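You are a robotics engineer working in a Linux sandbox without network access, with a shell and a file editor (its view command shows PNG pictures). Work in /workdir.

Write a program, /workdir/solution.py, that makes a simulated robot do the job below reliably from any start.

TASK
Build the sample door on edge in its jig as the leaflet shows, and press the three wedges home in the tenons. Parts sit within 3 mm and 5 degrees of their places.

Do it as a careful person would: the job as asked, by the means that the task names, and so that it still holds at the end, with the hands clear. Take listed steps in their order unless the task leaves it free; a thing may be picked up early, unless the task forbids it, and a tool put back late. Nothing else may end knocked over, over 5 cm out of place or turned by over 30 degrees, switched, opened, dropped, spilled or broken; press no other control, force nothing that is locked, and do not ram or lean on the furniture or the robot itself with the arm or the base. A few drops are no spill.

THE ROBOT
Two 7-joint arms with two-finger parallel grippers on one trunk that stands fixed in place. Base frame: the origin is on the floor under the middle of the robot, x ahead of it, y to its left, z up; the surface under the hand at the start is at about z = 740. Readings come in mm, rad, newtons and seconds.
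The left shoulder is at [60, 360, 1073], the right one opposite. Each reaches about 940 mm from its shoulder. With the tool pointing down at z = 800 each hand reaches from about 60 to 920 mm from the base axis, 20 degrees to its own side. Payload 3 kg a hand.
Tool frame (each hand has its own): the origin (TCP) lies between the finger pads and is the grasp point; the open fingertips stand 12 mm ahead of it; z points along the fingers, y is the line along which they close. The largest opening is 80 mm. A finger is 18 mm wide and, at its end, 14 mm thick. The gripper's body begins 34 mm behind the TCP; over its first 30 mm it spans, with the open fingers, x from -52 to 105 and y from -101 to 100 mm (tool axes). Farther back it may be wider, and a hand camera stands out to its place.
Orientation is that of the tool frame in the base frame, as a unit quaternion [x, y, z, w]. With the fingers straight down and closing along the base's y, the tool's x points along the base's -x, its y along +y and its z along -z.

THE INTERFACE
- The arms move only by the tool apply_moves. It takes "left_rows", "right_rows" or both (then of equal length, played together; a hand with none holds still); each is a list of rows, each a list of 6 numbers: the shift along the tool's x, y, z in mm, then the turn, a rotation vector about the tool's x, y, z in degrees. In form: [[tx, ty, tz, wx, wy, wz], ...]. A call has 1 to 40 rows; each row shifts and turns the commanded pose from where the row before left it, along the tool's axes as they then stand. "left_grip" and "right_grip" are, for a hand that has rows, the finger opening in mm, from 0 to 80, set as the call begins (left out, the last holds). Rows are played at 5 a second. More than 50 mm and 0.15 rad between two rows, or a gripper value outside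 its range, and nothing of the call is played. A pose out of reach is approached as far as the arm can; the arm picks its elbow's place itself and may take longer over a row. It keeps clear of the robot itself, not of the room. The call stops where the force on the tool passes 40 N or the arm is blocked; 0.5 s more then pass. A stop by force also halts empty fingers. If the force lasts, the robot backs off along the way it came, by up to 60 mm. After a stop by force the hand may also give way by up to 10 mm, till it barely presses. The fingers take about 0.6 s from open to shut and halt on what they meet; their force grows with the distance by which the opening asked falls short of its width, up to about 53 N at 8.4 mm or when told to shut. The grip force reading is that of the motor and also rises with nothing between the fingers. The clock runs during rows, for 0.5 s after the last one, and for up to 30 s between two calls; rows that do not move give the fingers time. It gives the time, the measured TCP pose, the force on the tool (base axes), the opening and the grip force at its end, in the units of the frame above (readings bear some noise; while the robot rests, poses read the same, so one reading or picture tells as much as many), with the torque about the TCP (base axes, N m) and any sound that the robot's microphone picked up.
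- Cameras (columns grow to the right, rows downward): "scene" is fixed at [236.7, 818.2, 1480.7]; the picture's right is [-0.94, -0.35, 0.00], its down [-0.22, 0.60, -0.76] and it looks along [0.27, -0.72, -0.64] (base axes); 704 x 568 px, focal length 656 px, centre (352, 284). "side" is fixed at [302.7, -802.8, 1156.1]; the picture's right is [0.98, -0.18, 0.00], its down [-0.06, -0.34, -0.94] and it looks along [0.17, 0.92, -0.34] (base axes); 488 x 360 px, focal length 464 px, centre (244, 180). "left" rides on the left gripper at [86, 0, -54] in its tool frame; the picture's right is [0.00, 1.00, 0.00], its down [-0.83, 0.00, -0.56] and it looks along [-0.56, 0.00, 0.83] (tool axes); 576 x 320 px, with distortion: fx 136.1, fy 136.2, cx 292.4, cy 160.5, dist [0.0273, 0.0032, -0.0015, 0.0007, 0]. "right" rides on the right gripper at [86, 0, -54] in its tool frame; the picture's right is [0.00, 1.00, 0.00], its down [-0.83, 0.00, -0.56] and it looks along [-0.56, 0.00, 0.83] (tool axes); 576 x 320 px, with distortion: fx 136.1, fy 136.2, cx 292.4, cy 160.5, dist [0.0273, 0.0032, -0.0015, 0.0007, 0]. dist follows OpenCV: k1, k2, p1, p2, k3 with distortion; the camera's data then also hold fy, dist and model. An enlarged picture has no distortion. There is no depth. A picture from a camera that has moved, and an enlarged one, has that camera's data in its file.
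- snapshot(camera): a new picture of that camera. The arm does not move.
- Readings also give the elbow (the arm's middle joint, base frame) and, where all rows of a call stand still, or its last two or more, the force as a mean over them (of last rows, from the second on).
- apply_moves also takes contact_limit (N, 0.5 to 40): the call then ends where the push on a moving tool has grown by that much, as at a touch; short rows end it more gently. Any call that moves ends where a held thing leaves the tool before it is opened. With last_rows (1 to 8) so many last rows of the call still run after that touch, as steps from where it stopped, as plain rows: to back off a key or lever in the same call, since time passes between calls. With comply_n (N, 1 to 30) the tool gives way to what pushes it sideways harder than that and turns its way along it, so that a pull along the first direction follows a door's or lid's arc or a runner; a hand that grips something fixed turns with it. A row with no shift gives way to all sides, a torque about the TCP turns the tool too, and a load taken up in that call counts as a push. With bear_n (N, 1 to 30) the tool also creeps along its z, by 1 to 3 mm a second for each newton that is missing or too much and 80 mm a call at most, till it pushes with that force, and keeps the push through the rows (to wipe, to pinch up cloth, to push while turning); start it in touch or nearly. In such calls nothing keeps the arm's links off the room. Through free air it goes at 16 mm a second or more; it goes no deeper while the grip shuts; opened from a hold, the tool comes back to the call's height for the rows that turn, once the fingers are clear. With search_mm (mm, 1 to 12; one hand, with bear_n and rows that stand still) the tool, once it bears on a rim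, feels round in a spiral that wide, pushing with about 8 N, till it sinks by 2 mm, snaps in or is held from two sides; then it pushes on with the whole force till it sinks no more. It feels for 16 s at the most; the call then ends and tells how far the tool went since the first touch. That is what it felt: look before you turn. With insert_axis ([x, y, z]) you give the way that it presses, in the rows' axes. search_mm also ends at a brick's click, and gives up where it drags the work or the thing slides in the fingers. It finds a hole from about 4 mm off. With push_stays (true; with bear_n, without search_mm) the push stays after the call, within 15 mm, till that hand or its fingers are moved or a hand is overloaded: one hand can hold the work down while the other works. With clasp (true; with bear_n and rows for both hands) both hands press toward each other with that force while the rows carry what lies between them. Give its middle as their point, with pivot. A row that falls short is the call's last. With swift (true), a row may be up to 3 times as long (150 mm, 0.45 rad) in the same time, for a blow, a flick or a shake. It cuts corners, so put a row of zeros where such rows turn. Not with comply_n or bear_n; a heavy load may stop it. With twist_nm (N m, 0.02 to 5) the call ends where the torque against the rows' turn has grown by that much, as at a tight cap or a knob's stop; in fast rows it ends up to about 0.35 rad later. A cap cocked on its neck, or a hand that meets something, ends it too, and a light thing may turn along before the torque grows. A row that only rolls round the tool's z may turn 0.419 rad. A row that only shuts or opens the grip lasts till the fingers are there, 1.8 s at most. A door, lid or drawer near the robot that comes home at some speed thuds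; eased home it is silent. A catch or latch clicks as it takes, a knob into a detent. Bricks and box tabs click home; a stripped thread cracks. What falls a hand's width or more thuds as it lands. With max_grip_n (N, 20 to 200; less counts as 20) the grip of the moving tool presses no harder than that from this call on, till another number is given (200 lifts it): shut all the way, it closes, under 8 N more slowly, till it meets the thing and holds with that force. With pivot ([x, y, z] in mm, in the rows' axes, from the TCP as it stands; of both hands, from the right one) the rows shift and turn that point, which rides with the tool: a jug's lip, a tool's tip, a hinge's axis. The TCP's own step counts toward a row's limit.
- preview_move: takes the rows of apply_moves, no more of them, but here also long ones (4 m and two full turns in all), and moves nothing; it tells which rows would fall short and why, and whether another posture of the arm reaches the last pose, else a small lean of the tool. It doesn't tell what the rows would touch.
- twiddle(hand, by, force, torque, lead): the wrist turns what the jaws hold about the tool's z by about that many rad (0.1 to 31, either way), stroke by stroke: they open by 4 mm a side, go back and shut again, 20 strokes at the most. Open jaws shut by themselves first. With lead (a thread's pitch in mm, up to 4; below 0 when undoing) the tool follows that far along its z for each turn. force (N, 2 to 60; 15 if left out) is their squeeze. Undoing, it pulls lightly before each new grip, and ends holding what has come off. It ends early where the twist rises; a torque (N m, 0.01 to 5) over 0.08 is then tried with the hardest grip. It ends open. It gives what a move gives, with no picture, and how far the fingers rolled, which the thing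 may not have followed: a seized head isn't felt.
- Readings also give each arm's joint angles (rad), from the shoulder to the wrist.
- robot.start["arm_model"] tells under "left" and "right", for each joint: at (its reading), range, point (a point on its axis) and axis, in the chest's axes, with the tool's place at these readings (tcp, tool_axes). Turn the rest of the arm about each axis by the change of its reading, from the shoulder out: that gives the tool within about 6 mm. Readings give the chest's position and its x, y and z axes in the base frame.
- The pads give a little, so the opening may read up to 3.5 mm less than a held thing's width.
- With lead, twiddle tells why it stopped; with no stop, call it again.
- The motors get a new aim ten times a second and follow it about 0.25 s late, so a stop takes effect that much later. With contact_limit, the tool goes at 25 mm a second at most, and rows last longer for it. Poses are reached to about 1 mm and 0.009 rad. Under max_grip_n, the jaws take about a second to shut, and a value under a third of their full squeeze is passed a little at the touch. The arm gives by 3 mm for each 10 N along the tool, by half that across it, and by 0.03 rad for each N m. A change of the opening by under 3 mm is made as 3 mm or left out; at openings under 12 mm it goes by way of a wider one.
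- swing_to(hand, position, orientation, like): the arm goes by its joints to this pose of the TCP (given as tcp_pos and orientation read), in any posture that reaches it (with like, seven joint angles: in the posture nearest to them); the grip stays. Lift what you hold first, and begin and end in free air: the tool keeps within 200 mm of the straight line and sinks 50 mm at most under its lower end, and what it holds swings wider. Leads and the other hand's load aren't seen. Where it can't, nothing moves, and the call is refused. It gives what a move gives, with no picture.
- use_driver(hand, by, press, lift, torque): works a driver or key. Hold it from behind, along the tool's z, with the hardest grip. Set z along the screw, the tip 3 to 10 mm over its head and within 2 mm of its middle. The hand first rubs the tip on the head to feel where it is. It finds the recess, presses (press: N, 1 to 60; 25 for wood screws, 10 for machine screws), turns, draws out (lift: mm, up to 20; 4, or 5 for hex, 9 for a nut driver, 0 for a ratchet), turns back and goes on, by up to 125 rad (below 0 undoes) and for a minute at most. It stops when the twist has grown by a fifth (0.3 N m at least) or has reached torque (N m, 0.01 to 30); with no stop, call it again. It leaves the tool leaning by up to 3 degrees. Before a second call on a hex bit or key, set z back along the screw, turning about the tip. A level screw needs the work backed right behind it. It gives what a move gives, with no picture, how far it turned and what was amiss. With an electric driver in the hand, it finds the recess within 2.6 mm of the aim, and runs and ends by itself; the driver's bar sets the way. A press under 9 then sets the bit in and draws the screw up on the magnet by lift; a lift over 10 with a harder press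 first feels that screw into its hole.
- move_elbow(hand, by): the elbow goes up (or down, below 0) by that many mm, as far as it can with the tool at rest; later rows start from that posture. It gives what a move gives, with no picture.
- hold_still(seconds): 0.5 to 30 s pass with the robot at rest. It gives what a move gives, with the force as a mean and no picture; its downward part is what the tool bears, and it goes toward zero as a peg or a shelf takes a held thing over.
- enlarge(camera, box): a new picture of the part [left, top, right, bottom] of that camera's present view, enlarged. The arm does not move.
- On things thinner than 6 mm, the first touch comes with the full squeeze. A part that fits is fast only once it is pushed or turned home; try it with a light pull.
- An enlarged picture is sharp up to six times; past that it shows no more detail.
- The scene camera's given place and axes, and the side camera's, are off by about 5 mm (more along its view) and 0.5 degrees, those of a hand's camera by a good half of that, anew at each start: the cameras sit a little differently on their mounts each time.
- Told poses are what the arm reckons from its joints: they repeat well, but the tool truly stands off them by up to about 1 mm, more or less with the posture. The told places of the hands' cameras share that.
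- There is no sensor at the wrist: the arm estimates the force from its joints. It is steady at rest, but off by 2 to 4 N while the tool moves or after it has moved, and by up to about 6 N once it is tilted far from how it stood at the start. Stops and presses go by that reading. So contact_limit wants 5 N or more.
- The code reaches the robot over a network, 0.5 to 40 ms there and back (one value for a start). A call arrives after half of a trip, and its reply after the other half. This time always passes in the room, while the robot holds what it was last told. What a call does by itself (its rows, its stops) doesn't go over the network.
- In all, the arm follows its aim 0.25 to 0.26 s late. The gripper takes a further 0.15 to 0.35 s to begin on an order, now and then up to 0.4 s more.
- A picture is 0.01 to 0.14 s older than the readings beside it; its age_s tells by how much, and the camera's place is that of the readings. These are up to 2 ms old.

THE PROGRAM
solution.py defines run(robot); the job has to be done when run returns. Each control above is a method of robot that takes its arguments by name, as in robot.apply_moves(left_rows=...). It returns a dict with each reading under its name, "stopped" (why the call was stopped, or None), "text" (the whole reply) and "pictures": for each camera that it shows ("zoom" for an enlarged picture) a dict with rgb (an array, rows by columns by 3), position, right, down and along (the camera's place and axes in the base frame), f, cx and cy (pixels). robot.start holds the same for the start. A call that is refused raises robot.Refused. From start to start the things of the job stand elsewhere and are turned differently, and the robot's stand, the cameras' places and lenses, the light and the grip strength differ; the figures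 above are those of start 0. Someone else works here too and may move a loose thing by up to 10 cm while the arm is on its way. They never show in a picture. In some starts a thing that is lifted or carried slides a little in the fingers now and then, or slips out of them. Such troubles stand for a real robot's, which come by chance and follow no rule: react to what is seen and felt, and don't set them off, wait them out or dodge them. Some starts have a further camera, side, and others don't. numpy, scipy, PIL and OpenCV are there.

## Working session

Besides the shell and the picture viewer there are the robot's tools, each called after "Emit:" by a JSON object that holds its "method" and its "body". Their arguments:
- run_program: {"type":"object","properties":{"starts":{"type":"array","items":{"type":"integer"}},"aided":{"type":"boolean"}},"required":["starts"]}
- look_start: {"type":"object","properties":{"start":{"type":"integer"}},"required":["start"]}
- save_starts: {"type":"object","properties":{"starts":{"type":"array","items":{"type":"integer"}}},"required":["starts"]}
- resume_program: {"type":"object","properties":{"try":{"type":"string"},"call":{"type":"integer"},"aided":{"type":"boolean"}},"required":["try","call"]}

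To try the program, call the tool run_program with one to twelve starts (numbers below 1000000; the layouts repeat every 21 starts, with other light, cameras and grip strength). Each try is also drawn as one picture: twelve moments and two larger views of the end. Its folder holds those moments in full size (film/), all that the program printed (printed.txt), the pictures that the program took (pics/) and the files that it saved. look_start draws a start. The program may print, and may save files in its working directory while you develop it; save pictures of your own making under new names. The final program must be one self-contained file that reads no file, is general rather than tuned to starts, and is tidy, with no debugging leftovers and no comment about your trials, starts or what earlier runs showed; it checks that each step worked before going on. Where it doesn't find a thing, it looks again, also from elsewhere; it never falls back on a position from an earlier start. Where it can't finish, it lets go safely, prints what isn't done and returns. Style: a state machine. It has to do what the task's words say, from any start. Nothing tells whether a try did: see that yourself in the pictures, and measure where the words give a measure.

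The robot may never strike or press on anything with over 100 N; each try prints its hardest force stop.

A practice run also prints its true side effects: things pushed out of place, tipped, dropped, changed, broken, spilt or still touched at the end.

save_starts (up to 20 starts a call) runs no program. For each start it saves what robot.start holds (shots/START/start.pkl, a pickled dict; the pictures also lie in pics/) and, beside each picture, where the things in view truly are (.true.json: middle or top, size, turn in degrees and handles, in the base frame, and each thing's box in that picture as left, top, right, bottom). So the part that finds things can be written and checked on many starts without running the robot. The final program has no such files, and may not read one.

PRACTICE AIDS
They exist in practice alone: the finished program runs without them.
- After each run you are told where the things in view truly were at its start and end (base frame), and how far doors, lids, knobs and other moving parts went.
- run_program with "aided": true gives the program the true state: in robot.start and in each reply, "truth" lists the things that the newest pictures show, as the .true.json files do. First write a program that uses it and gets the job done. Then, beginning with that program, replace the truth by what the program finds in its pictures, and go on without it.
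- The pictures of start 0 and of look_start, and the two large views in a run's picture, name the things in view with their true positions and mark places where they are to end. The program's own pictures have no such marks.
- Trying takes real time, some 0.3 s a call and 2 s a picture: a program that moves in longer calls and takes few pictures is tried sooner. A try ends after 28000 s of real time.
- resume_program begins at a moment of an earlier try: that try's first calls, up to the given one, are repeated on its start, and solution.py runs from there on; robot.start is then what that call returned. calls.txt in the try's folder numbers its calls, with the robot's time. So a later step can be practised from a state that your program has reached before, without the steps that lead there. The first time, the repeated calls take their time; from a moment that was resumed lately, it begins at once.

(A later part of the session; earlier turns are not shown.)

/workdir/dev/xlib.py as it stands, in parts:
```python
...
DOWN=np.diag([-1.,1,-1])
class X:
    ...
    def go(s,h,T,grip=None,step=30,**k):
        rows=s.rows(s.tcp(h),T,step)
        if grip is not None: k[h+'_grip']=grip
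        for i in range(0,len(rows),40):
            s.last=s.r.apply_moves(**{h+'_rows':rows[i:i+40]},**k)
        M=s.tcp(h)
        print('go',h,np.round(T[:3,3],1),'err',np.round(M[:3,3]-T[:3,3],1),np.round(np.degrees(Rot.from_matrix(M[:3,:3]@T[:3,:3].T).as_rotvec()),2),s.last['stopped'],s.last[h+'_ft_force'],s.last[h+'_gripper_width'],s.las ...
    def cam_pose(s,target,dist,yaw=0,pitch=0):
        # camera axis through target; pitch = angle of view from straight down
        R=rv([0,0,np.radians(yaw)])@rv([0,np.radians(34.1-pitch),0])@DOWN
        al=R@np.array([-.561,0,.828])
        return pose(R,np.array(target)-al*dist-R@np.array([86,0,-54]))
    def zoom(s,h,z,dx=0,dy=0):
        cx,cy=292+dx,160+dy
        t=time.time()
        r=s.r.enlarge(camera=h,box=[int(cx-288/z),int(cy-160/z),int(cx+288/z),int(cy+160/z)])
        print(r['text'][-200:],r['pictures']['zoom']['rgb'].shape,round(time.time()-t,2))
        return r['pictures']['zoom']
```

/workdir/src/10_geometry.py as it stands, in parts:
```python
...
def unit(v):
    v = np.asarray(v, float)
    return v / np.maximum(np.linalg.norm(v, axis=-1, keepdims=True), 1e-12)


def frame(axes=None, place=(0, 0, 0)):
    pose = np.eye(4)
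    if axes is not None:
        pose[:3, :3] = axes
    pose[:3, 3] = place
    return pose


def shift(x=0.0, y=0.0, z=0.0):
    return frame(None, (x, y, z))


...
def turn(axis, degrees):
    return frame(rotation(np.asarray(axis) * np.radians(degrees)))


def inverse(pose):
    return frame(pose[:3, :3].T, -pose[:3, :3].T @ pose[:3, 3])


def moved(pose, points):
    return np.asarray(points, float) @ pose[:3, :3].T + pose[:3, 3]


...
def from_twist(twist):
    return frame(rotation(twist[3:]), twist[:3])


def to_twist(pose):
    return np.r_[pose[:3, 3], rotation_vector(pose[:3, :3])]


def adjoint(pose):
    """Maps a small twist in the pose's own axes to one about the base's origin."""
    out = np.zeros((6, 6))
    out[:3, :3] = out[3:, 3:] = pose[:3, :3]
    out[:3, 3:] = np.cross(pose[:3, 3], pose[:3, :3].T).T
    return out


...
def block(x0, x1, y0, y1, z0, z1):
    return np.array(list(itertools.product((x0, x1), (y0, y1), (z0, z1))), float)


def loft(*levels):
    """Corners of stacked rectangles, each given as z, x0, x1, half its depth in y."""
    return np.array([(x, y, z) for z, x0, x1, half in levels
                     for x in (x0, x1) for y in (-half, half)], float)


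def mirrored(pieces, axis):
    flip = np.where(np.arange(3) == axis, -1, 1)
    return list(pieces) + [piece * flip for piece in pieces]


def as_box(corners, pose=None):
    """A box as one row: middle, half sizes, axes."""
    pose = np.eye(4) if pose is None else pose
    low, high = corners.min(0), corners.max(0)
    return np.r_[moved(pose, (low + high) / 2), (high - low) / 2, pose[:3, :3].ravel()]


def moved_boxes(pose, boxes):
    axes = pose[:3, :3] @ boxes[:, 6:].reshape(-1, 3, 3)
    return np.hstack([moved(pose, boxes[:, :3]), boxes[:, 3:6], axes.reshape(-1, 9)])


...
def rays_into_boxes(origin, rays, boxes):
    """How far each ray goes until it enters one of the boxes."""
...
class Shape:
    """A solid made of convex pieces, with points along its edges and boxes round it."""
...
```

```bash
cd /workdir; cat > src/30_vision.py <<'E'

# ---------------------------------------------------------------- pictures and edge fitting

# Middle and half range of each colour, as warmth log(r / b) and greenness log(g / sqrt(r b)).
COLOURS = {"green": (0.0, 0.25, 0.22, 0.12), "grey": (0.0, 0.0, 0.25, 0.09),
           "wood": (1.15, 0.13, 0.75, 0.17), "red": (0.85, -0.2, 0.45, 0.13),
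           "brown": (0.65, -0.06, 0.38, 0.1), "white": (0.1, 0.01, 0.22, 0.08)}
BENCH_GREENNESS = 0.19
ARM_ERROR = np.array([0.6, 0.6, 0.6, 0.0012, 0.0012, 0.0012])
MOUNT_ERROR = np.array([3.0, 3.0, 3.0, 0.006, 0.006, 0.006])
FREE = np.array([30.0, 30.0, 30.0, 0.3, 0.3, 0.3])


class Posed:
    """Anything with a pose that a fit may change."""

    def __init__(self, pose=None):
        self.pose = np.eye(4) if pose is None else pose


class Thing(Posed):
    def __init__(self, name, shape, pose=None):
        super().__init__(pose)
        self.name, self.shape = name, shape

    def boxes(self, pose=None):
        return moved_boxes(self.pose if pose is None else pose, self.shape.boxes)

    def cast(self, origin, rays):
        """How far each ray goes until it enters the thing."""
        way = rays_into_boxes(origin, rays, self.boxes())
        near = np.isfinite(way)
        if near.any():
            way[near] = self.shape.cast(moved(inverse(self.pose), origin), rays[near] @ self.pose[:3, :3])
        return way


def tints(rgb):
    """Warmth, greenness and brightness of each pixel."""
    r, g, b = np.moveaxis(np.log(cv2.GaussianBlur(rgb.astype(np.float32), (0, 0), 0.8) + 2), -1, 0)
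    return r - b, g - (r + b) / 2, np.exp(g)


class Camera(Posed):
    """A camera's colour cast and, as its pose, the error of its mount."""

    def __init__(self, name):
        super().__init__()
        self.name, self.cast = name, (0.0, 0.0)

    def balance(self, rgb):
        warmth, green, light = tints(rgb)
        bench = (green > 0.12) & (np.abs(warmth) < 0.35) & (light > 35)
        if bench.mean() > 0.02:
            self.cast = np.median(warmth[bench]), np.median(green[bench]) - BENCH_GREENNESS


class View:
    """An enlarged picture.  Its station is the arm's error, shared by pictures from one place."""

    def __init__(self, picture, camera, station, blockers):
        axes = np.column_stack([picture["right"], picture["down"], picture["along"]])
        self.told = frame(Rotation.from_matrix(axes).as_matrix(), picture["position"])
        self.camera, self.station, self.blockers = camera, station, blockers
        self.f, self.centre = picture["f"], np.array([picture["cx"], picture["cy"]]) - 0.5
        self.rgb = np.asarray(picture["rgb"])
        self.size = np.array(self.rgb.shape[1::-1])
        self.masks = {}

    @property
    def pose(self):
        return self.told @ self.station.pose @ self.camera.pose

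    def project(self, points):
        local = moved(inverse(self.pose), points)
        depth = local[..., 2]
        return local[..., :2] / np.maximum(depth, 1)[..., None] * self.f + self.centre, depth

    def holds(self, pixels, depth, margin=0):
        return (depth > 25) & (pixels >= margin).all(-1) & (pixels < self.size - 1 - margin).all(-1)

    def rays(self, pixels):
        local = np.column_stack([(pixels - self.centre) / self.f, np.ones(len(pixels))])
        return unit(local) @ self.pose[:3, :3].T

    def mask(self, colour):
        """Per pixel: 2 where it has that colour, 0 where not, 1 where it is too dark to tell."""
        if colour not in self.masks:
            warmth, green, light = tints(self.rgb)
            w, g, w_range, g_range = COLOURS[colour]
            has = ((np.abs(warmth - self.camera.cast[0] - w) < w_range)
                   & (np.abs(green - self.camera.cast[1] - g) < g_range))
            if colour == "white":
                has &= light > 110
            self.masks[colour] = np.where(has, 2, self.rgb.max(2) < 28).astype(np.uint8)
        return self.masks[colour]

    def coloured(self, colour, pixels):
        at = np.clip(np.rint(pixels), 0, self.size - 1).astype(int)
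        return self.mask(colour)[at[..., 1], at[..., 0]] / 2

    def unhidden(self, points, others):
        """True where neither the robot nor one of the other things hides the point."""
        eye = self.pose[:3, 3]
        rays, way = unit(points - eye), np.linalg.norm(points - eye, axis=1)
        clear = rays_into_boxes(eye, rays, self.blockers) > way
        for other in others:
            clear &= other.cast(eye, rays) > way - 1.0
        return clear


class Track:
    """The picture's edges that lie within reach (mm) of a thing's visible edges."""

    PEAKS = 5

    def __init__(self, view, thing, others, reach):
        self.view, self.thing = view, thing
        shape, eye = thing.shape, view.pose[:3, 3]
        points = moved(thing.pose, shape.points)
        pixels, depth = view.project(points)
        along = view.project(points + shape.tangents @ thing.pose[:3, :3].T)[0] - pixels
        scale = view.f / np.maximum(depth, 1)
        keep = np.flatnonzero(view.holds(pixels, depth, 4) & (np.linalg.norm(along, axis=1) > 0.25 * scale))
        if len(keep):
            way = np.linalg.norm(points[keep] - eye, axis=1)
            keep = keep[thing.cast(eye, unit(points[keep] - eye)) > way - 0.4]
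        if len(keep):
            keep = keep[view.unhidden(points[keep], [other for other in others if other is not thing])]
        self.count = len(keep)
        if self.count:
            self.points, self.start, self.scale = shape.points[keep], pixels[keep], scale[keep]
            along = unit(along[keep])
            self.normal = along[:, ::-1] * (1, -1)
            self.offsets, self.strength = self.find_peaks(along, reach)
            self.weigh_outline()

    def find_peaks(self, along, reach):
        half = int(np.clip(reach * np.median(self.scale), 3, 45)) + 2
        steps = np.arange(-half, half + 1)
        line = self.start[:, None] + steps[:, None] * self.normal[:, None]
        profile = sum(cv2.remap(self.view.rgb, (line + k * along[:, None]).astype(np.float32), None,
                                cv2.INTER_LINEAR, borderMode=cv2.BORDER_REPLICATE).astype(np.float32)
                      for k in (-2, -1, 0, 1, 2)) / 5
        slope = np.linalg.norm(profile[:, 2:] - profile[:, :-2], axis=2)
        light = np.linalg.norm(profile[:, 2:] + profile[:, :-2], axis=2) / 2
        before, here, after = slope[:, :-2], slope[:, 1:-1], slope[:, 2:]
        contrast = np.where((here > before) & (here >= after), here / (light[:, 1:-1] + 40), 0)
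        offsets = steps[2:-2] + 0.5 * (before - after) / np.minimum(before - 2 * here + after, -1e-6)
        best = np.argsort(-contrast, axis=1)[:, :self.PEAKS]
        contrast = np.take_along_axis(contrast, best, 1)
        offsets = np.clip(np.take_along_axis(offsets, best, 1), -half, half)
        return offsets, contrast ** 2 / (contrast ** 2 + 0.07 ** 2)

    def weigh_outline(self):
        """An edge counts for less where the thing's colour is missing on its side of it."""
        view, eye = self.view, self.view.pose[:3, 3]
        found = self.start[:, None] + self.offsets[..., None] * self.normal[:, None]
        for side in (-2.5, 2.5):
            solid = np.isfinite(self.thing.cast(eye, view.rays(self.start + side * self.normal)))
            has = view.coloured(self.thing.shape.colour, found + side * self.normal[:, None])
            self.strength = self.strength * np.where(solid[:, None], 0.3 + 0.7 * has, 1)

    def misses(self):
        """Pixels from the thing's edges, as they now lie, to the edges that were found."""
        now = self.view.project(moved(self.thing.pose, self.points))[0]
        return self.offsets - ((now - self.start) * self.normal).sum(1)[:, None]

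    def support(self):
        """From 0 to 1 for each edge point: how well the picture bears it out."""
        width = np.hypot(0.8, 0.4 * self.scale)[:, None]
        return (self.strength * np.exp(-0.5 * (self.misses() / width) ** 2)).max(1)

    def equations(self, blur):
        """Rates of the misses for a twist of the thing about the origin, the misses, their weights."""
        camera, points = self.view.pose, moved(self.thing.pose, self.points)
        local = moved(inverse(camera), points)
        rate = np.column_stack([self.normal, -(self.normal * local[:, :2]).sum(1) / local[:, 2]])
        rate = rate * (self.view.f / local[:, 2:]) @ camera[:3, :3].T
        misses, width = self.misses(), np.hypot(0.7, blur * self.scale)
        votes = self.strength * np.exp(-0.5 * (misses / width[:, None]) ** 2)
        total = votes.sum(1)
        miss = (votes * misses).sum(1) / np.maximum(total, 1e-9)
        weight = total / (total + 0.15) / (6 * (0.5 + (max(blur, 0.3) * self.scale) ** 2))
        return np.hstack([rate, np.cross(points, rate)]), miss, weight


def fit(views, things, priors, others=(), reaches=(5.0, 1.5)):
    """Move whatever has a prior, {posed: (pose, spread)}, until the things' edges match the views.

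    Things, cameras and stations may have priors.  Returns the tracks and each one's covariance.
    """
    slots = {posed: slice(6 * i, 6 * i + 6) for i, posed in enumerate(priors)}
    hiding = list(things) + [other for other in others if other not in things]
    for reach in reaches:
        tracks = [Track(view, thing, hiding, reach) for view in views for thing in things]
        tracks = [track for track in tracks if track.count]
        for blur in np.geomspace(0.6 * reach, max(0.12 * reach, 0.2), 7):
            normal, right = np.zeros((6 * len(slots),) * 2), np.zeros(6 * len(slots))
            for posed, (pose, spread) in priors.items():
                normal[slots[posed], slots[posed]] += np.diag(spread ** -2.0)
                right[slots[posed]] += to_twist(inverse(posed.pose) @ pose) / spread ** 2
            for track in tracks:
                view = track.view
                rates, miss, weight = track.equations(blur)
                square, pull = rates.T @ (rates * weight[:, None]), rates.T @ (miss * weight)
                parts = [(slots[posed], sign * adjoint(pose)) for posed, sign, pose in (
                    (track.thing, 1, track.thing.pose), (view.camera, -1, view.pose),
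                    (view.station, -1, view.told @ view.station.pose)) if posed in slots]
                for rows, a in parts:
                    right[rows] += a.T @ pull
                    for columns, b in parts:
                        normal[rows, columns] += a.T @ square @ b
            step = np.linalg.solve(normal, right)
            for posed, slot in slots.items():
                posed.pose = posed.pose @ from_twist(step[slot])
    covariance = np.linalg.inv(normal)
    return tracks, {posed: covariance[slot, slot] for posed, slot in slots.items()}


def supports(tracks, thing):
    return np.concatenate([track.support() for track in tracks if track.thing is thing] + [np.zeros(0)])


def station_priors(views):
    return {view.station: (np.eye(4), ARM_ERROR) for view in views}

E
cat > dev/pmodels.py <<'E'
# parametric models for measuring
D=dict(jl=180,jw=40,jh=26,jb=8,jpl=161,jpw=11.5,jg=45,
 sl=130,sw=58,sh=24, wl=76,ww=25,wh=16, rl=132,rw=68,rh=17,
 L=160,T=11,H=18,gw=4.8,gd=7,mp=131,mw=11.5,me=144,
 bw=18,bt=11,z0=-68.5,z1=48.5,zb=-88.5,zt=88.5,tw=11,tt=4.5,rgw=4.8,rgd=7,cz=3,cx=2,cy=1.5,fo=4.5,fi=2,fd=18,fcz=3,fcx=2,fcy=1.5,
 ol=53.5,ot=4.4,oh=21.8,oc=2.5,ocy=2.2,ocx=1.5, kw=7,kt=4.4,kb=2.5,kh=19,ks=3)
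def make(name,D):
    g=type('g',(),D)
    if name=='jig':
        half=[block(g.jg,g.jl,g.jpw,g.jw,g.jb,g.jh)]
        return Shape([block(-g.jl,g.jl,-g.jw,g.jw,0,g.jb)]+mirrored(mirrored(half,1)+[block(g.jpl,g.jl,-g.jpw,g.jpw,g.jb,g.jh)],0),'grey')
    if name=='stand': return Shape([block(-g.sl,g.sl,-g.sw,g.sw,0,g.sh)],'grey')
    if name=='wstand': return Shape([block(-g.wl,g.wl,-g.ww,g.ww,0,g.wh)],'grey')
    if name=='rack': return Shape([block(-g.rl,g.rl,-g.rw,g.rw,0,g.rh)],'grey')
    if name in('hinge','lock'):
        cheeks=mirrored([block(-g.L,g.L,g.gw,g.T,-g.H,g.H)],1)
        if name=='hinge':
            core=mirrored([block(g.mp+g.mw,g.L,-g.gw,g.gw,-g.H,g.H),block(g.mw,g.mp-g.mw,-g.gw,g.gw,-g.H,g.H-g.gd)],0)+[block(-g.L,g.L,-g.gw,g.gw,-g.H,-5)]
        else:
            core=mirrored([block(g.mp+g.mw,g.L,-g.gw,g.gw,-g.H,g.H),block(g.mw,g.mp-g.mw,-g.gw,g.gw,-g.H+g.gd,g.H)],0)
        return Shape(cheeks+core,'wood')
    if name in('end','mid'):
        p=mirrored([block(-g.bw,g.bw,g.rgw,g.bt,g.z0,g.z1)],1)+[block(-g.bw+(g.rgd if name=='mid' else 0),g.bw-g.rgd,-g.rgw,g.rgw,g.z0,g.z1)]
        p+=[loft((g.z0,-g.tw,g.tw,g.tt),(g.zb+g.cz,-g.tw,g.tw,g.tt),(g.zb,-g.tw+g.cx,g.tw-g.cx,g.tt-g.cy)),block(-g.tw,g.tw,-g.tt,g.tt,g.z1,g.zt-g.fd)]
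        p+=mirrored([loft((g.zt-g.fd,g.fi,g.tw,g.tt),(g.zt-g.fcz,g.fo-(g.fo-g.fi)*g.fcz/g.fd,g.tw,g.tt),(g.zt,g.fo,g.tw-g.fcx,g.tt-g.fcy))],0)
        return Shape(p,'wood')
    if name in('red','white'):
        return Shape([loft((-g.oh,-g.ol+g.ocx,g.ol-g.ocx,g.ot-g.ocy),(-g.oh+g.oc,-g.ol,g.ol,g.ot),(g.oh-g.oc,-g.ol,g.ol,g.ot),(g.oh,-g.ol+g.ocx,g.ol-g.ocx,g.ot-g.ocy))],name)
    if name=='wedge':
        return Shape([loft((-g.kh,-g.kb,g.kb,g.kt),(g.kh-g.ks,-g.kw,g.kw,g.kt),(g.kh,-g.kw,g.kw,g.kt))],'brown',spacing=2.5)
E
cat > dev/dv.py <<'E'
import glob,json,os,sys,time,pickle
import numpy as np,cv2
np.set_printoptions(precision=2,suppress=True,linewidth=200)
def load(f):
    p=json.load(open(f.replace('.png','.json'))); p['rgb']=cv2.imread(f)[...,::-1].copy(); return p
def overlay(view,tracks,s=1):
    im=cv2.resize(view.rgb,None,fx=s,fy=s,interpolation=cv2.INTER_CUBIC)
    for t in tracks:
        if t.view is view:
            uv=(view.project(moved(t.thing.pose,t.points))[0]+.5)*s-.5; su=t.support()
            for p,q in zip(uv,su):
                x,y=np.rint(p).astype(int); im[max(y-(s>1),0):y+1,max(x-1,0):x+1]=(0,255,255) if q>.4 else (255,0,255)
    return im
def grid(ims,out,nc=3):
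    w=max(i.shape[1] for i in ims);h=max(i.shape[0] for i in ims)
    ims=[np.pad(i,((0,h-i.shape[0]),(0,w-i.shape[1]),(0,0))) for i in ims]
    while len(ims)%nc: ims.append(ims[0]*0)
    cv2.imwrite(out,np.vstack([np.hstack(ims[i:i+nc]) for i in range(0,len(ims),nc)])[...,::-1])
E
cat > solution.py <<'E'
import sys,os,time,pickle
sys.path.insert(0,'/workdir/dev')
from xlib import *
def run(robot):
    x=X(robot)
    x.go('right',pose(DOWN,[450,-450,1100]),grip=80)
    def shot(h,t,d,yaw,pitch,zs):
        T=x.cam_pose(t,d,yaw,pitch); x.go(h,T)
        for z in zs: x.zoom(h,*z)
    jig=[(2.2,),(5,-60,0),(5,60,0)]
    shot('left',[555,20,760],260,0,0,jig)
    shot('left',[555,20,760],260,0,45,jig)
    shot('left',[555,20,760],280,-80,35,[(2.2,),(5,0,-30)])
    shot('left',[429,-32,770],220,-60,35,[(2.2,),(5,0,0),(6,-40,-50)])
    shot('left',[429,-32,770],220,0,30,jig)
    shot('left',[348,51,770],220,0,30,jig)
    shot('left',[409,184,751],220,-31,30,[(2,),(4.5,)])
    shot('left',[409,184,751],200,59,40,[(2,),(4.5,)])
    shot('left',[510,309,760],260,70,20,[(2,),(4.5,)])
    shot('left',[516,425,760],200,80,45,[(2,),(5,)])
    shot('left',[516,425,760],200,0,45,[(2,),(5,)])
    for yaw,pitch in ((28,0),(28,50),(-20,45),(75,45),(-62,35)):
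        shot('left',[729,436,751],200,yaw,pitch,[(2,),(6,-25,0),(6,25,0)] if yaw==28 else [(2,),(4.5,)])
    x.go('left',pose(DOWN,[450,450,1100]))
    shot('right',[511,-280,764],250,0,0,[(2,),(5,)])
    shot('right',[450,-280,764],220,0,45,[(2,),(5,)])
    shot('right',[511,-280,764],220,80,45,[(2,),(5,)])
    shot('right',[511,-280,764],220,-60,35,[(2,),(5,)])
    shot('right',[555,20,760],280,60,35,[(2,),(5,)])
    shot('right',[555,20,760],280,0,20,[(2,),(5,)])
E
```

```text
(no output)
```

Emit:
{"method": "run_program", "body": {"starts": [0]}}

```text
start 0: the program ran to its end; ended at 64 s after 75 calls; force stops 0; side effects: none; picture: runs/006_start0/film.png
truly, at the start (base frame, mm): hinge stile middle [429.0, -32.0, 758.0], turned -94.0 degrees; lock stile middle [348.0, 51.0, 758.0], turned -81.0 degrees; end rail middle [729.0, 436.0, 751.0], turned 28.0 degrees; lock rail middle [409.0, 184.0, 751.0], turned 59.0 degrees; end rail middle [654.0, 45.0, 751.0], turned 16.0 degrees; red door board middle [401.0, -280.0, 767.0], turned -90.0 degrees; red door board middle [533.0, -280.0, 767.0], turned -90.0 degrees; white door board middle [489.0, -280.0, 767.0], turned -90.0 degrees; white door board middle [621.0, -280.0, 767.0], turned -90.0 degrees; red door board middle [445.0, -280.0, 767.0], turned -90.0 degrees; red door board middle [577.0, -280.0, 767.0], turned -90.0 degrees; tenon wedge middle [468.0, 425.0, 763.0], turned -90.0 degrees; tenon wedge middle [516.0, 425.0, 763.0], turned -90.0 degrees; tenon wedge middle [564.0, 425.0, 763.0], turned -90.0 degrees; mitred side middle [521.0, -533.0, 751.0], turned 0.0 degrees; leaflet middle [795.0, 9.0, 873.0], turned -91.0 degrees
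truly, at the end (base frame, mm): hinge stile middle [429.0, -32.0, 758.0], turned -94.0 degrees; lock stile middle [348.0, 51.0, 758.0], turned -81.0 degrees; end rail middle [729.0, 436.0, 751.0], turned 28.0 degrees; lock rail middle [409.0, 184.0, 751.0], turned 59.0 degrees; end rail middle [654.0, 45.0, 751.0], turned 16.0 degrees; red door board middle [401.0, -280.0, 767.0], turned -90.0 degrees; red door board middle [533.0, -280.0, 767.0], turned -90.0 degrees; white door board middle [489.0, -280.0, 767.0], turned -90.0 degrees; white door board middle [621.0, -280.0, 767.0], turned -90.0 degrees; red door board middle [445.0, -280.0, 767.0], turned -90.0 degrees; red door board middle [577.0, -280.0, 767.0], turned -90.0 degrees; tenon wedge middle [468.0, 425.0, 763.0], turned -90.0 degrees; tenon wedge middle [516.0, 425.0, 763.0], turned -90.0 degrees; tenon wedge middle [564.0, 425.0, 763.0], turned -90.0 degrees; leaflet middle [795.0, 9.0, 873.0], turned -91.0 degrees
0.44
go left [679.8 409.8 851.2] err [ 0.1  0.3 -0.4] [-0.02  0.25  0.17] None [-0.9, -1.3, -0.6] 80.0 32.3
2.02 times; it has an f, cx and cy of its own (320, 576, 3) 0.69
6.04 times; it has an f, cx and cy of its own (320, 576, 3) 0.51
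6.04 times; it has an f, cx and cy of its own (320, 576, 3) 0.51
go left [685.  452.  855.6] err [-0.3 -0.5  0.2] [-0.18 -0.14 -0.26] None [-1.6, -2.1, -0.1] 80.0 34.5
2.02 times; it has an f, cx and cy of its own (320, 576, 3) 0.58
4.52 times; it has an f, cx and cy of its own (320, 576, 3) 0.6
go left [716.9 390.8 855.6] err [ 0.7 -0.1  0.2] [ 0.14 -0.02  0.47] None [-1.3, -1.5, 0.6] 80.0 37.9
2.02 times; it has an f, cx and cy of its own (320, 576, 3) 0.69
4.52 times; it has an f, cx and cy of its own (320, 576, 3) 0.45
go left [715.9 460.7 862.2] err [-0.4  0.3  0. ] [-0.03 -0.29 -0.42] None [-2.3, -1.7, 0.1] 80.0 42.6
2.02 times; it has an f, cx and cy of its own (320, 576, 3) 0.76
4.52 times; it has an f, cx and cy of its own (320, 576, 3) 0.46
go left [ 450.  450. 1100.] err [-0.2 -0.6  0.5] [-0.23  0.11  0.34] None [-1.1, -1.1, -0.3] 80.0 45.5
go right [ 551.9 -280.   921.1] err [-0.4  1.3 -0.3] [-0.01 -0.13  0.36] None [-0.1, -0.3, 1.3] 80.0 47.9
2.02 times; it has an f, cx and cy of its own (320, 576, 3) 0.57
5.01 times; it has an f, cx and cy of its own (320, 576, 3) 0.44
go right [ 389.  -280.   882.8] err [-0.9  0.2  0.7] [ 0.15  0.12 -0.33] None [0.0, 0.1, -0.1] 80.0 49.9
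2.02 times; it has an f, cx and cy of its own (320, 576, 3) 0.52
5.01 times; it has an f, cx and cy of its own (320, 576, 3) 0.46
go right [ 500.4 -340.1  882.8] err [ 0.4 -0.5 -0.2] [0.03 0.11 0.23] None [-1.3, -2.3, 1.8] 80.0 52.9
2.02 times; it has an f, cx and cy of its own (320, 576, 3) 0.85
5.01 times; it has an f, cx and cy of its own (320, 576, 3) 0.64
go right [ 491.3 -245.9  891.6] err [0.7 0.1 0. ] [-0.06  0.14 -0.42] None [0.5, -0.3, 1.7] 80.0 57.6
2.02 times; it has an f, cx and cy of its own (320, 576, 3) 0.86
5.01 times; it has an f, cx and cy of its own (320, 576, 3) 0.67
go right [518.1 -44.  936.7] err [-1.7  0.3 -0.6] [-0.11 -0.49  0.41] None [0.4, -1.9, 3.5] 80.0 61.8
2.02 times; it has an f, cx and cy of its own (320, 576, 3) 0.7
5.01 times; it has an f, cx and cy of its own (320, 576, 3) 0.51
go right [529.4  20.  949.8] err [ 0.7  0.7 -0.4] [-0.04  0.38 -0.34] None [1.1, -2.9, 1.3] 80.0 64.3
2.02 times; it has an f, cx and cy of its own (320, 576, 3) 0.68
5.01 times; it has an f, cx and cy of its own (320, 576, 3) 0.6
```

```bash
cd /workdir; cat > dev/dims.py <<'E'
exec(open('dev/dv.py').read())
for f in ('00_head','10_geometry','30_vision'): exec(open(f'src/{f}.py').read())
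exec(open('dev/pmodels.py').read())
from scipy.spatial import cKDTree
MOUNT=frame(np.array([[0,1,0],[-.828,0,-.561],[-.561,0,.828]]).T,(86.4,0,-54.5))
fingers=np.array([as_box(block(-12,12,s*38,s*68,-34,13)) for s in (-1,1)]+[as_box(block(-21,21,-103,103,-110,-33))])
cams={'left':Camera('left'),'right':Camera('right')}
views=[];st={}
for run,split in (('003_start0',27),('006_start0',None)):
  fs=sorted(glob.glob(f'runs/{run}/pics/*zoom.png'))
  for i,f in enumerate(fs):
    p=load(f); cam='right' if (i>=len(fs)-(3 if split else 12)) else 'left'
    key=tuple(np.round(np.array(p['position'])/2)); key=[k for k in st if np.abs(np.array(k)-key).max()<2]+[key]
    s=st.setdefault(key[0],Posed())
    v=View(p,cams[cam],s,None); v.blockers=moved_boxes(v.told@inverse(MOUNT),fingers); views.append(v)
cams['left'].balance(views[0].rgb); cams['right'].balance(views[-2].rgb); print(cams['left'].cast,cams['right'].cast)
def at(x,y,z,yaw=0): return shift(x,y,z)@turn(Z,yaw)
flat=turn(X,90)
things=[('jig',at(555,20,740,90)),('stand',at(510,309,740)),('wstand',at(516,425,740)),('rack',at(512,-280,740)),('hinge',at(429,-32,758,-94)),('lock',at(348,51,758,-81)),
 ('mid',at(409,184,751,59)@turn(Z,180)@turn(Z,180)@flat),('end',at(729,436,751,28)@flat),('end',at(654,45,751,16)@flat)]
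things+=[('white' if i in(2,5) else 'red',at(401+44*i,-280,766.6,90)) for i in range(6)]+[('wedge',at(468+48*i,425,763,90)) for i in range(3)]
if os.path.exists('dev/D.json'): D.update(json.load(open('dev/D.json')))
things=[Thing(n,make(n,D),T) for n,T in things]
ON=np.array([5,5,.3,.001,.001,.05])
pri={t:(t.pose,ON if t.name in('jig','stand','wstand','rack','hinge','lock') else np.array([3,3,3,.05,.05,.05])) for t in things}
for t in things[6:9]: pri[t]=(t.pose,np.array([3,.3,3,.001,.05,.001]))
for t in things[9:]: pri[t]=(t.pose,np.array([1,1,.3,.03,.01,.01]))
pri.update({c:(np.eye(4),MOUNT_ERROR) for c in cams.values()}); pri.update(station_priors(views))
t0=time.time(); tr,cov=fit(views,things,pri,reaches=(5,2)); print(time.time()-t0)
def report():
  for c in cams.values(): w=to_twist(c.pose); print(c.name,w[:3],np.degrees(w[3:]))
  print('stations',np.std([to_twist(s.pose)*[1,1,1,1e3,1e3,1e3] for s in st.values()],0))
  for t in things: print(t.name,t.pose[:3,3],round(np.degrees(np.arctan2(t.pose[1,0],t.pose[0,0])),2),round(supports(tr,t).mean(),2),len(supports(tr,t)))
if __name__=='__main__':
  report()
  pickle.dump(([t.pose for t in things],[c.pose for c in cams.values()],[s.pose for s in st.values()]),open('dev/state.pkl','wb'))
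  grid([overlay(views[i],tr) for i in map(int,sys.argv[1:])],'pics/m0.png')
E
python3 dev/dims.py 22 24 35 40 42 43 45 46 48 50 54 62
```

```text
(np.float32(-0.16783094), np.float32(-0.0050129294)) (np.float32(-0.07820892), np.float32(-0.018680513))
4.349148988723755
left [1.72 1.19 0.91] [ 0.29 -0.11  0.  ]
right [ 1.86 -2.15  3.34] [ 0.1  -0.13  0.1 ]
stations [0.41 0.39 0.59 0.58 0.74 0.61]
jig [555.43  19.97 739.61] 90.01 0.71 8666
stand [510.26 310.42 740.18] 0.03 0.65 2048
wstand [515.51 425.78 740.11] -0.05 0.6 996
rack [ 511.01 -280.72  738.67] -0.06 0.56 1954
hinge [428.52 -31.64 758.  ] -94.34 0.84 5782
lock [347.31  51.12 758.16] -81.27 0.82 2470
mid [408.46 184.53 751.19] 58.65 0.51 3204
end [728.39 436.55 751.65] 28.36 0.62 2633
end [653.48  45.12 751.17] 15.73 0.69 2364
red [ 400.07 -280.66  766.81] 90.01 0.73 813
red [ 444.01 -280.58  766.64] 90.03 0.69 999
white [ 488.11 -280.84  766.76] 89.99 0.64 1038
red [ 532.32 -280.74  766.86] 90.05 0.73 875
red [ 576.58 -280.9   766.67] 90.08 0.72 713
white [ 620.79 -281.    766.75] 90.27 0.62 573
wedge [466.94 425.84 762.81] 90.08 0.72 389
wedge [515.3  425.84 762.87] 89.8 0.72 327
wedge [563.6  425.89 762.84] 89.95 0.68 325
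```

View /workdir/pics/m0.png

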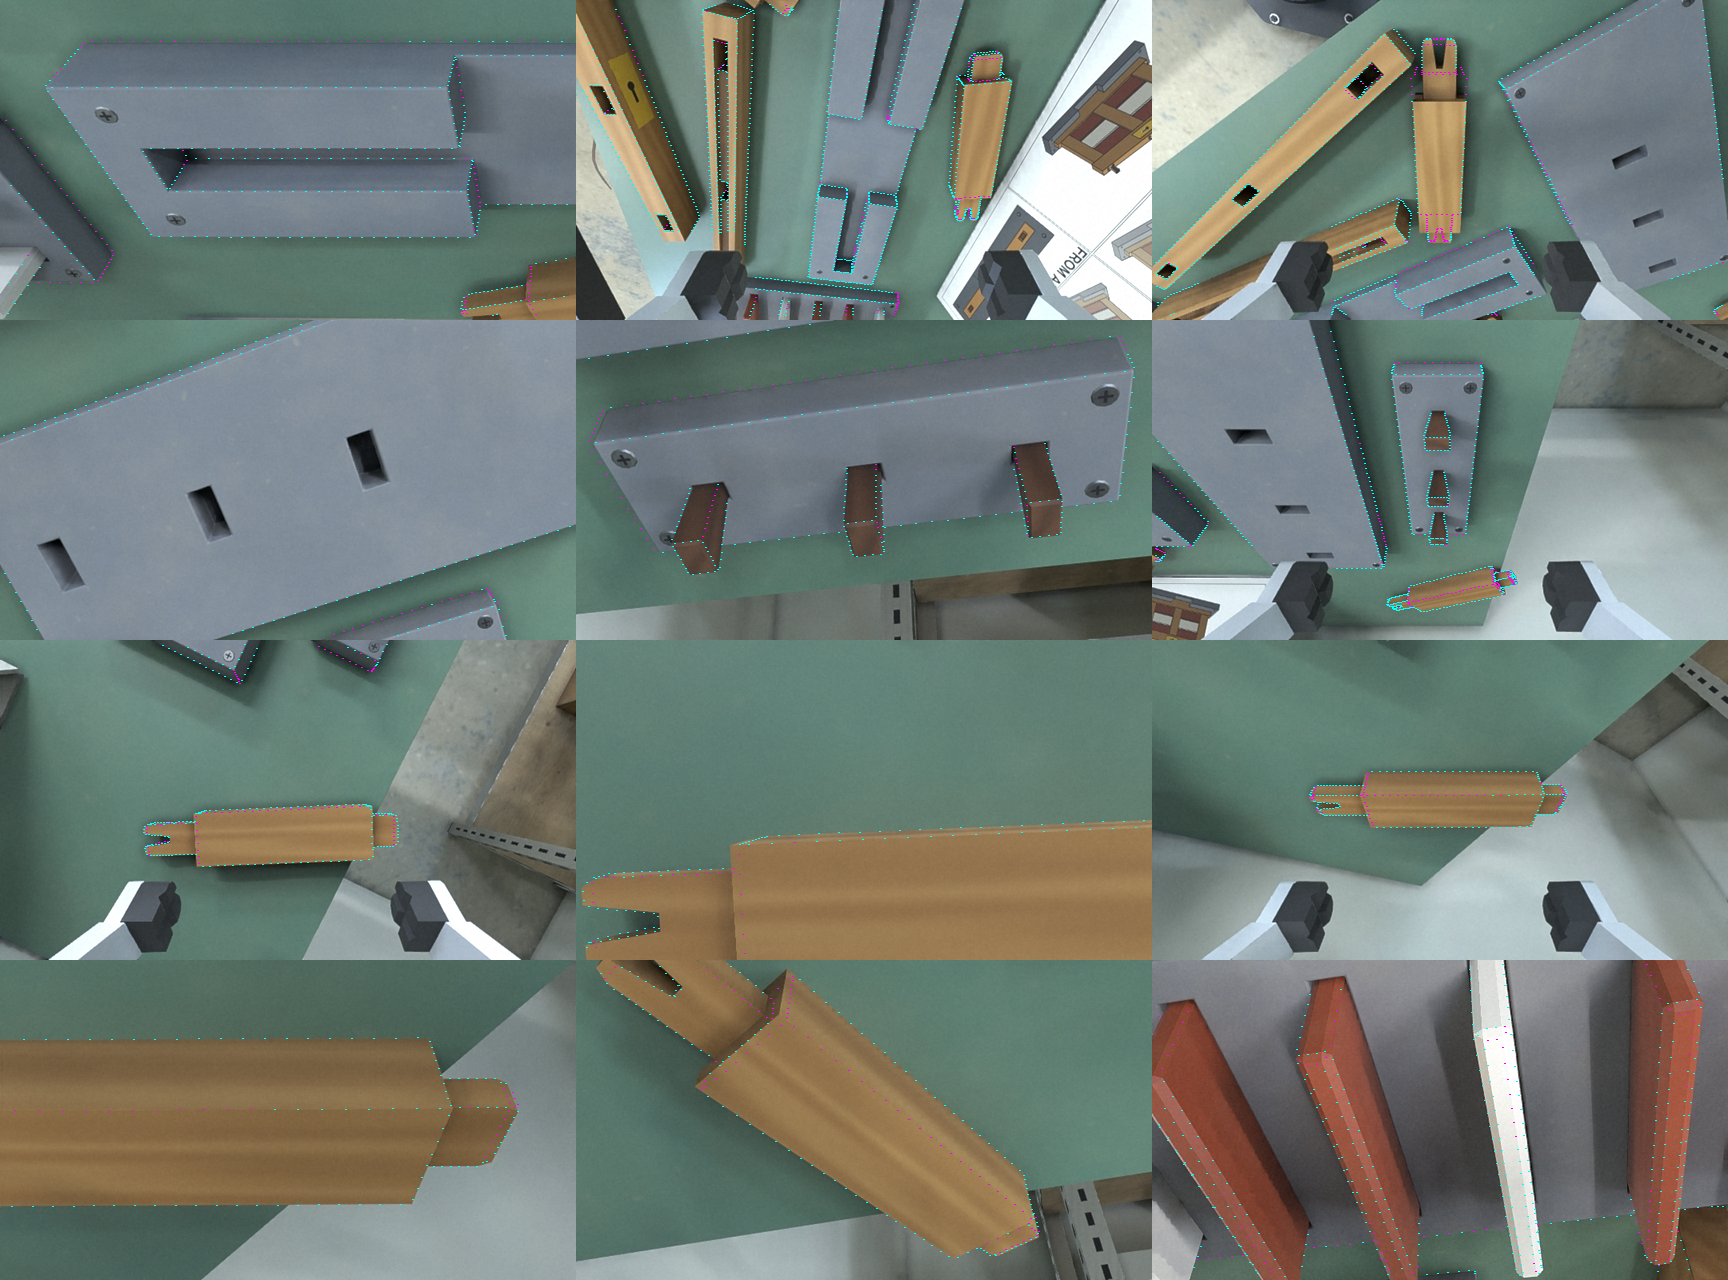

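```bash
cd /workdir; sed -i 's/@turn(Z,180)@turn(Z,180)@flat/@turn(Z,180)@flat/' dev/dims.py; cat > dev/dims2.py <<'E'
__name__='x'
exec(open('dev/dims.py').read())
keys=[k for k in D if k not in('L','me','H','bt')]
names=sorted(set(t.name for t in things))
for it in range(6):
    der={}
    for n in names:
        base=make(n,D)
        for k in keys:
            if f'g.{k}' not in SRC[n]: continue
            s2=make(n,{**D,k:D[k]+.01}); d,i=cKDTree(s2.points).query(base.points)
            der[n,k]=np.where((d<.03)[:,None],(s2.points[i]-base.points)/.01,0)
    H=np.eye(len(keys))*.5; b=np.zeros(len(keys))
    for t in tr:
        idx=cKDTree(t.thing.shape.points).query(t.points)[1]
        rates,miss,w=t.equations(.6 if it<3 else .3); r=rates[:,:3]@t.thing.pose[:3,:3]
        w=w*(t.scale>2)
        A=np.column_stack([(der[t.thing.name,k][idx]*r).sum(1) if (t.thing.name,k) in der else 0*w for k in keys])
        H+=A.T@(A*w[:,None]); b+=A.T@(miss*w)
    st_=np.linalg.solve(H,b)
    for k,s in zip(keys,st_): D[k]+=1.3*s
    sh={n:make(n,D) for n in names}
    for t in things: t.shape=sh[t.name]
    tr,cov=fit(views,things,pri,reaches=(2,))
print({k:round(float(v),2) for k,v in D.items()}); report()
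json.dump({k:float(v) for k,v in D.items()},open('dev/D.json','w'))
def crop(vi,t,pt,hw=96,hh=80,s=3):
    v=views[vi]; u=v.project(moved(t.pose,pt))[0]; im=overlay(v,tr,s); im=np.pad(im,((hh*s,hh*s),(hw*s,hw*s),(0,0)))
    x,y=(u*s).astype(int); return im[y:y+2*hh*s,x:x+2*hw*s]
grid([crop(46,things[7],[0,0,70]),crop(47,things[7],[0,0,-70]),crop(54,things[7],[0,0,60]),crop(6,things[4],[0,0,18]),crop(30,things[4],[131,0,18]),crop(15,things[15],[0,0,0])],'pics/m0.png')
E
cat >> dev/pmodels.py <<'E'
import re
_s=open('dev/pmodels.py').read().split('def make')[1].split('import re')[0].split('\n    if name')
SRC={n:[b for b in _s if f"'{n}'" in b.split(':')[0]][0] for n in ('jig','stand','wstand','rack','hinge','lock','end','mid','red','white','wedge')}
E
python3 dev/dims2.py
```

```text
(np.float32(-0.16783094), np.float32(-0.0050129294)) (np.float32(-0.07820892), np.float32(-0.018680513))
4.312715768814087
{'jl': 179.86, 'jw': 39.72, 'jh': 25.67, 'jb': 7.89, 'jpl': 160.82, 'jpw': 11.48, 'jg': 45.23, 'sl': 129.54, 'sw': 57.7, 'sh': 23.08, 'wl': 74.54, 'ww': 24.72, 'wh': 14.89, 'rl': 131.06, 'rw': 67.81, 'rh': 15.53, 'L': 160.0, 'T': 10.95, 'H': 18.0, 'gw': 4.91, 'gd': 6.12, 'mp': 132.12, 'mw': 11.55, 'me': 144.0, 'bw': 18.07, 'bt': 11.0, 'z0': -69.6, 'z1': 50.45, 'zb': -88.7, 'zt': 88.54, 'tw': 11.08, 'tt': 4.47, 'rgw': 4.79, 'rgd': 6.23, 'cz': 3.06, 'cx': 1.76, 'cy': 0.11, 'fo': 4.78, 'fi': 2.19, 'fd': 18.02, 'fcz': 3.86, 'fcx': 2.07, 'fcy': 0.05, 'ol': 52.64, 'ot': 4.57, 'oh': 21.33, 'oc': 2.33, 'ocy': 2.23, 'ocx': 0.07, 'kw': 6.86, 'kt': 4.3, 'kb': 2.12, 'kh': 18.56, 'ks': 0.19}
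left [1.63 1.03 1.28] [ 0.29 -0.12  0.01]
right [ 1.9  -2.06  4.33] [ 0.12 -0.08  0.09]
stations [0.26 0.25 0.23 0.54 0.51 0.37]
jig [555.25  20.04 739.7 ] 90.01 0.73 8461
stand [510.12 310.11 740.68] -0.01 0.7 2014
wstand [515.09 424.97 740.7 ] -0.0 0.78 935
rack [ 510.32 -280.3   739.63] 0.0 0.67 1932
hinge [428.58 -31.54 757.67] -94.34 0.86 5794
lock [347.46  51.22 757.85] -81.3 0.85 2469
mid [408.32 184.77 750.97] -121.39 0.79 3057
end [728.26 435.9  750.99] 28.41 0.74 2595
end [653.44  45.09 750.71] 15.72 0.83 2331
red [ 400.18 -280.22  766.92] 90.02 0.8 805
red [ 444.16 -280.15  766.71] 90.01 0.75 982
white [ 488.22 -280.34  766.72] 89.95 0.69 1014
red [ 532.24 -280.29  766.78] 90.02 0.77 853
red [ 576.41 -280.22  766.56] 90.03 0.76 713
white [ 620.52 -280.32  766.72] 90.05 0.66 567
wedge [467.3  425.03 762.89] 89.93 0.82 404
wedge [515.25 425.02 762.9 ] 89.93 0.78 341
wedge [563.17 425.03 762.8 ] 90.1 0.76 348
```

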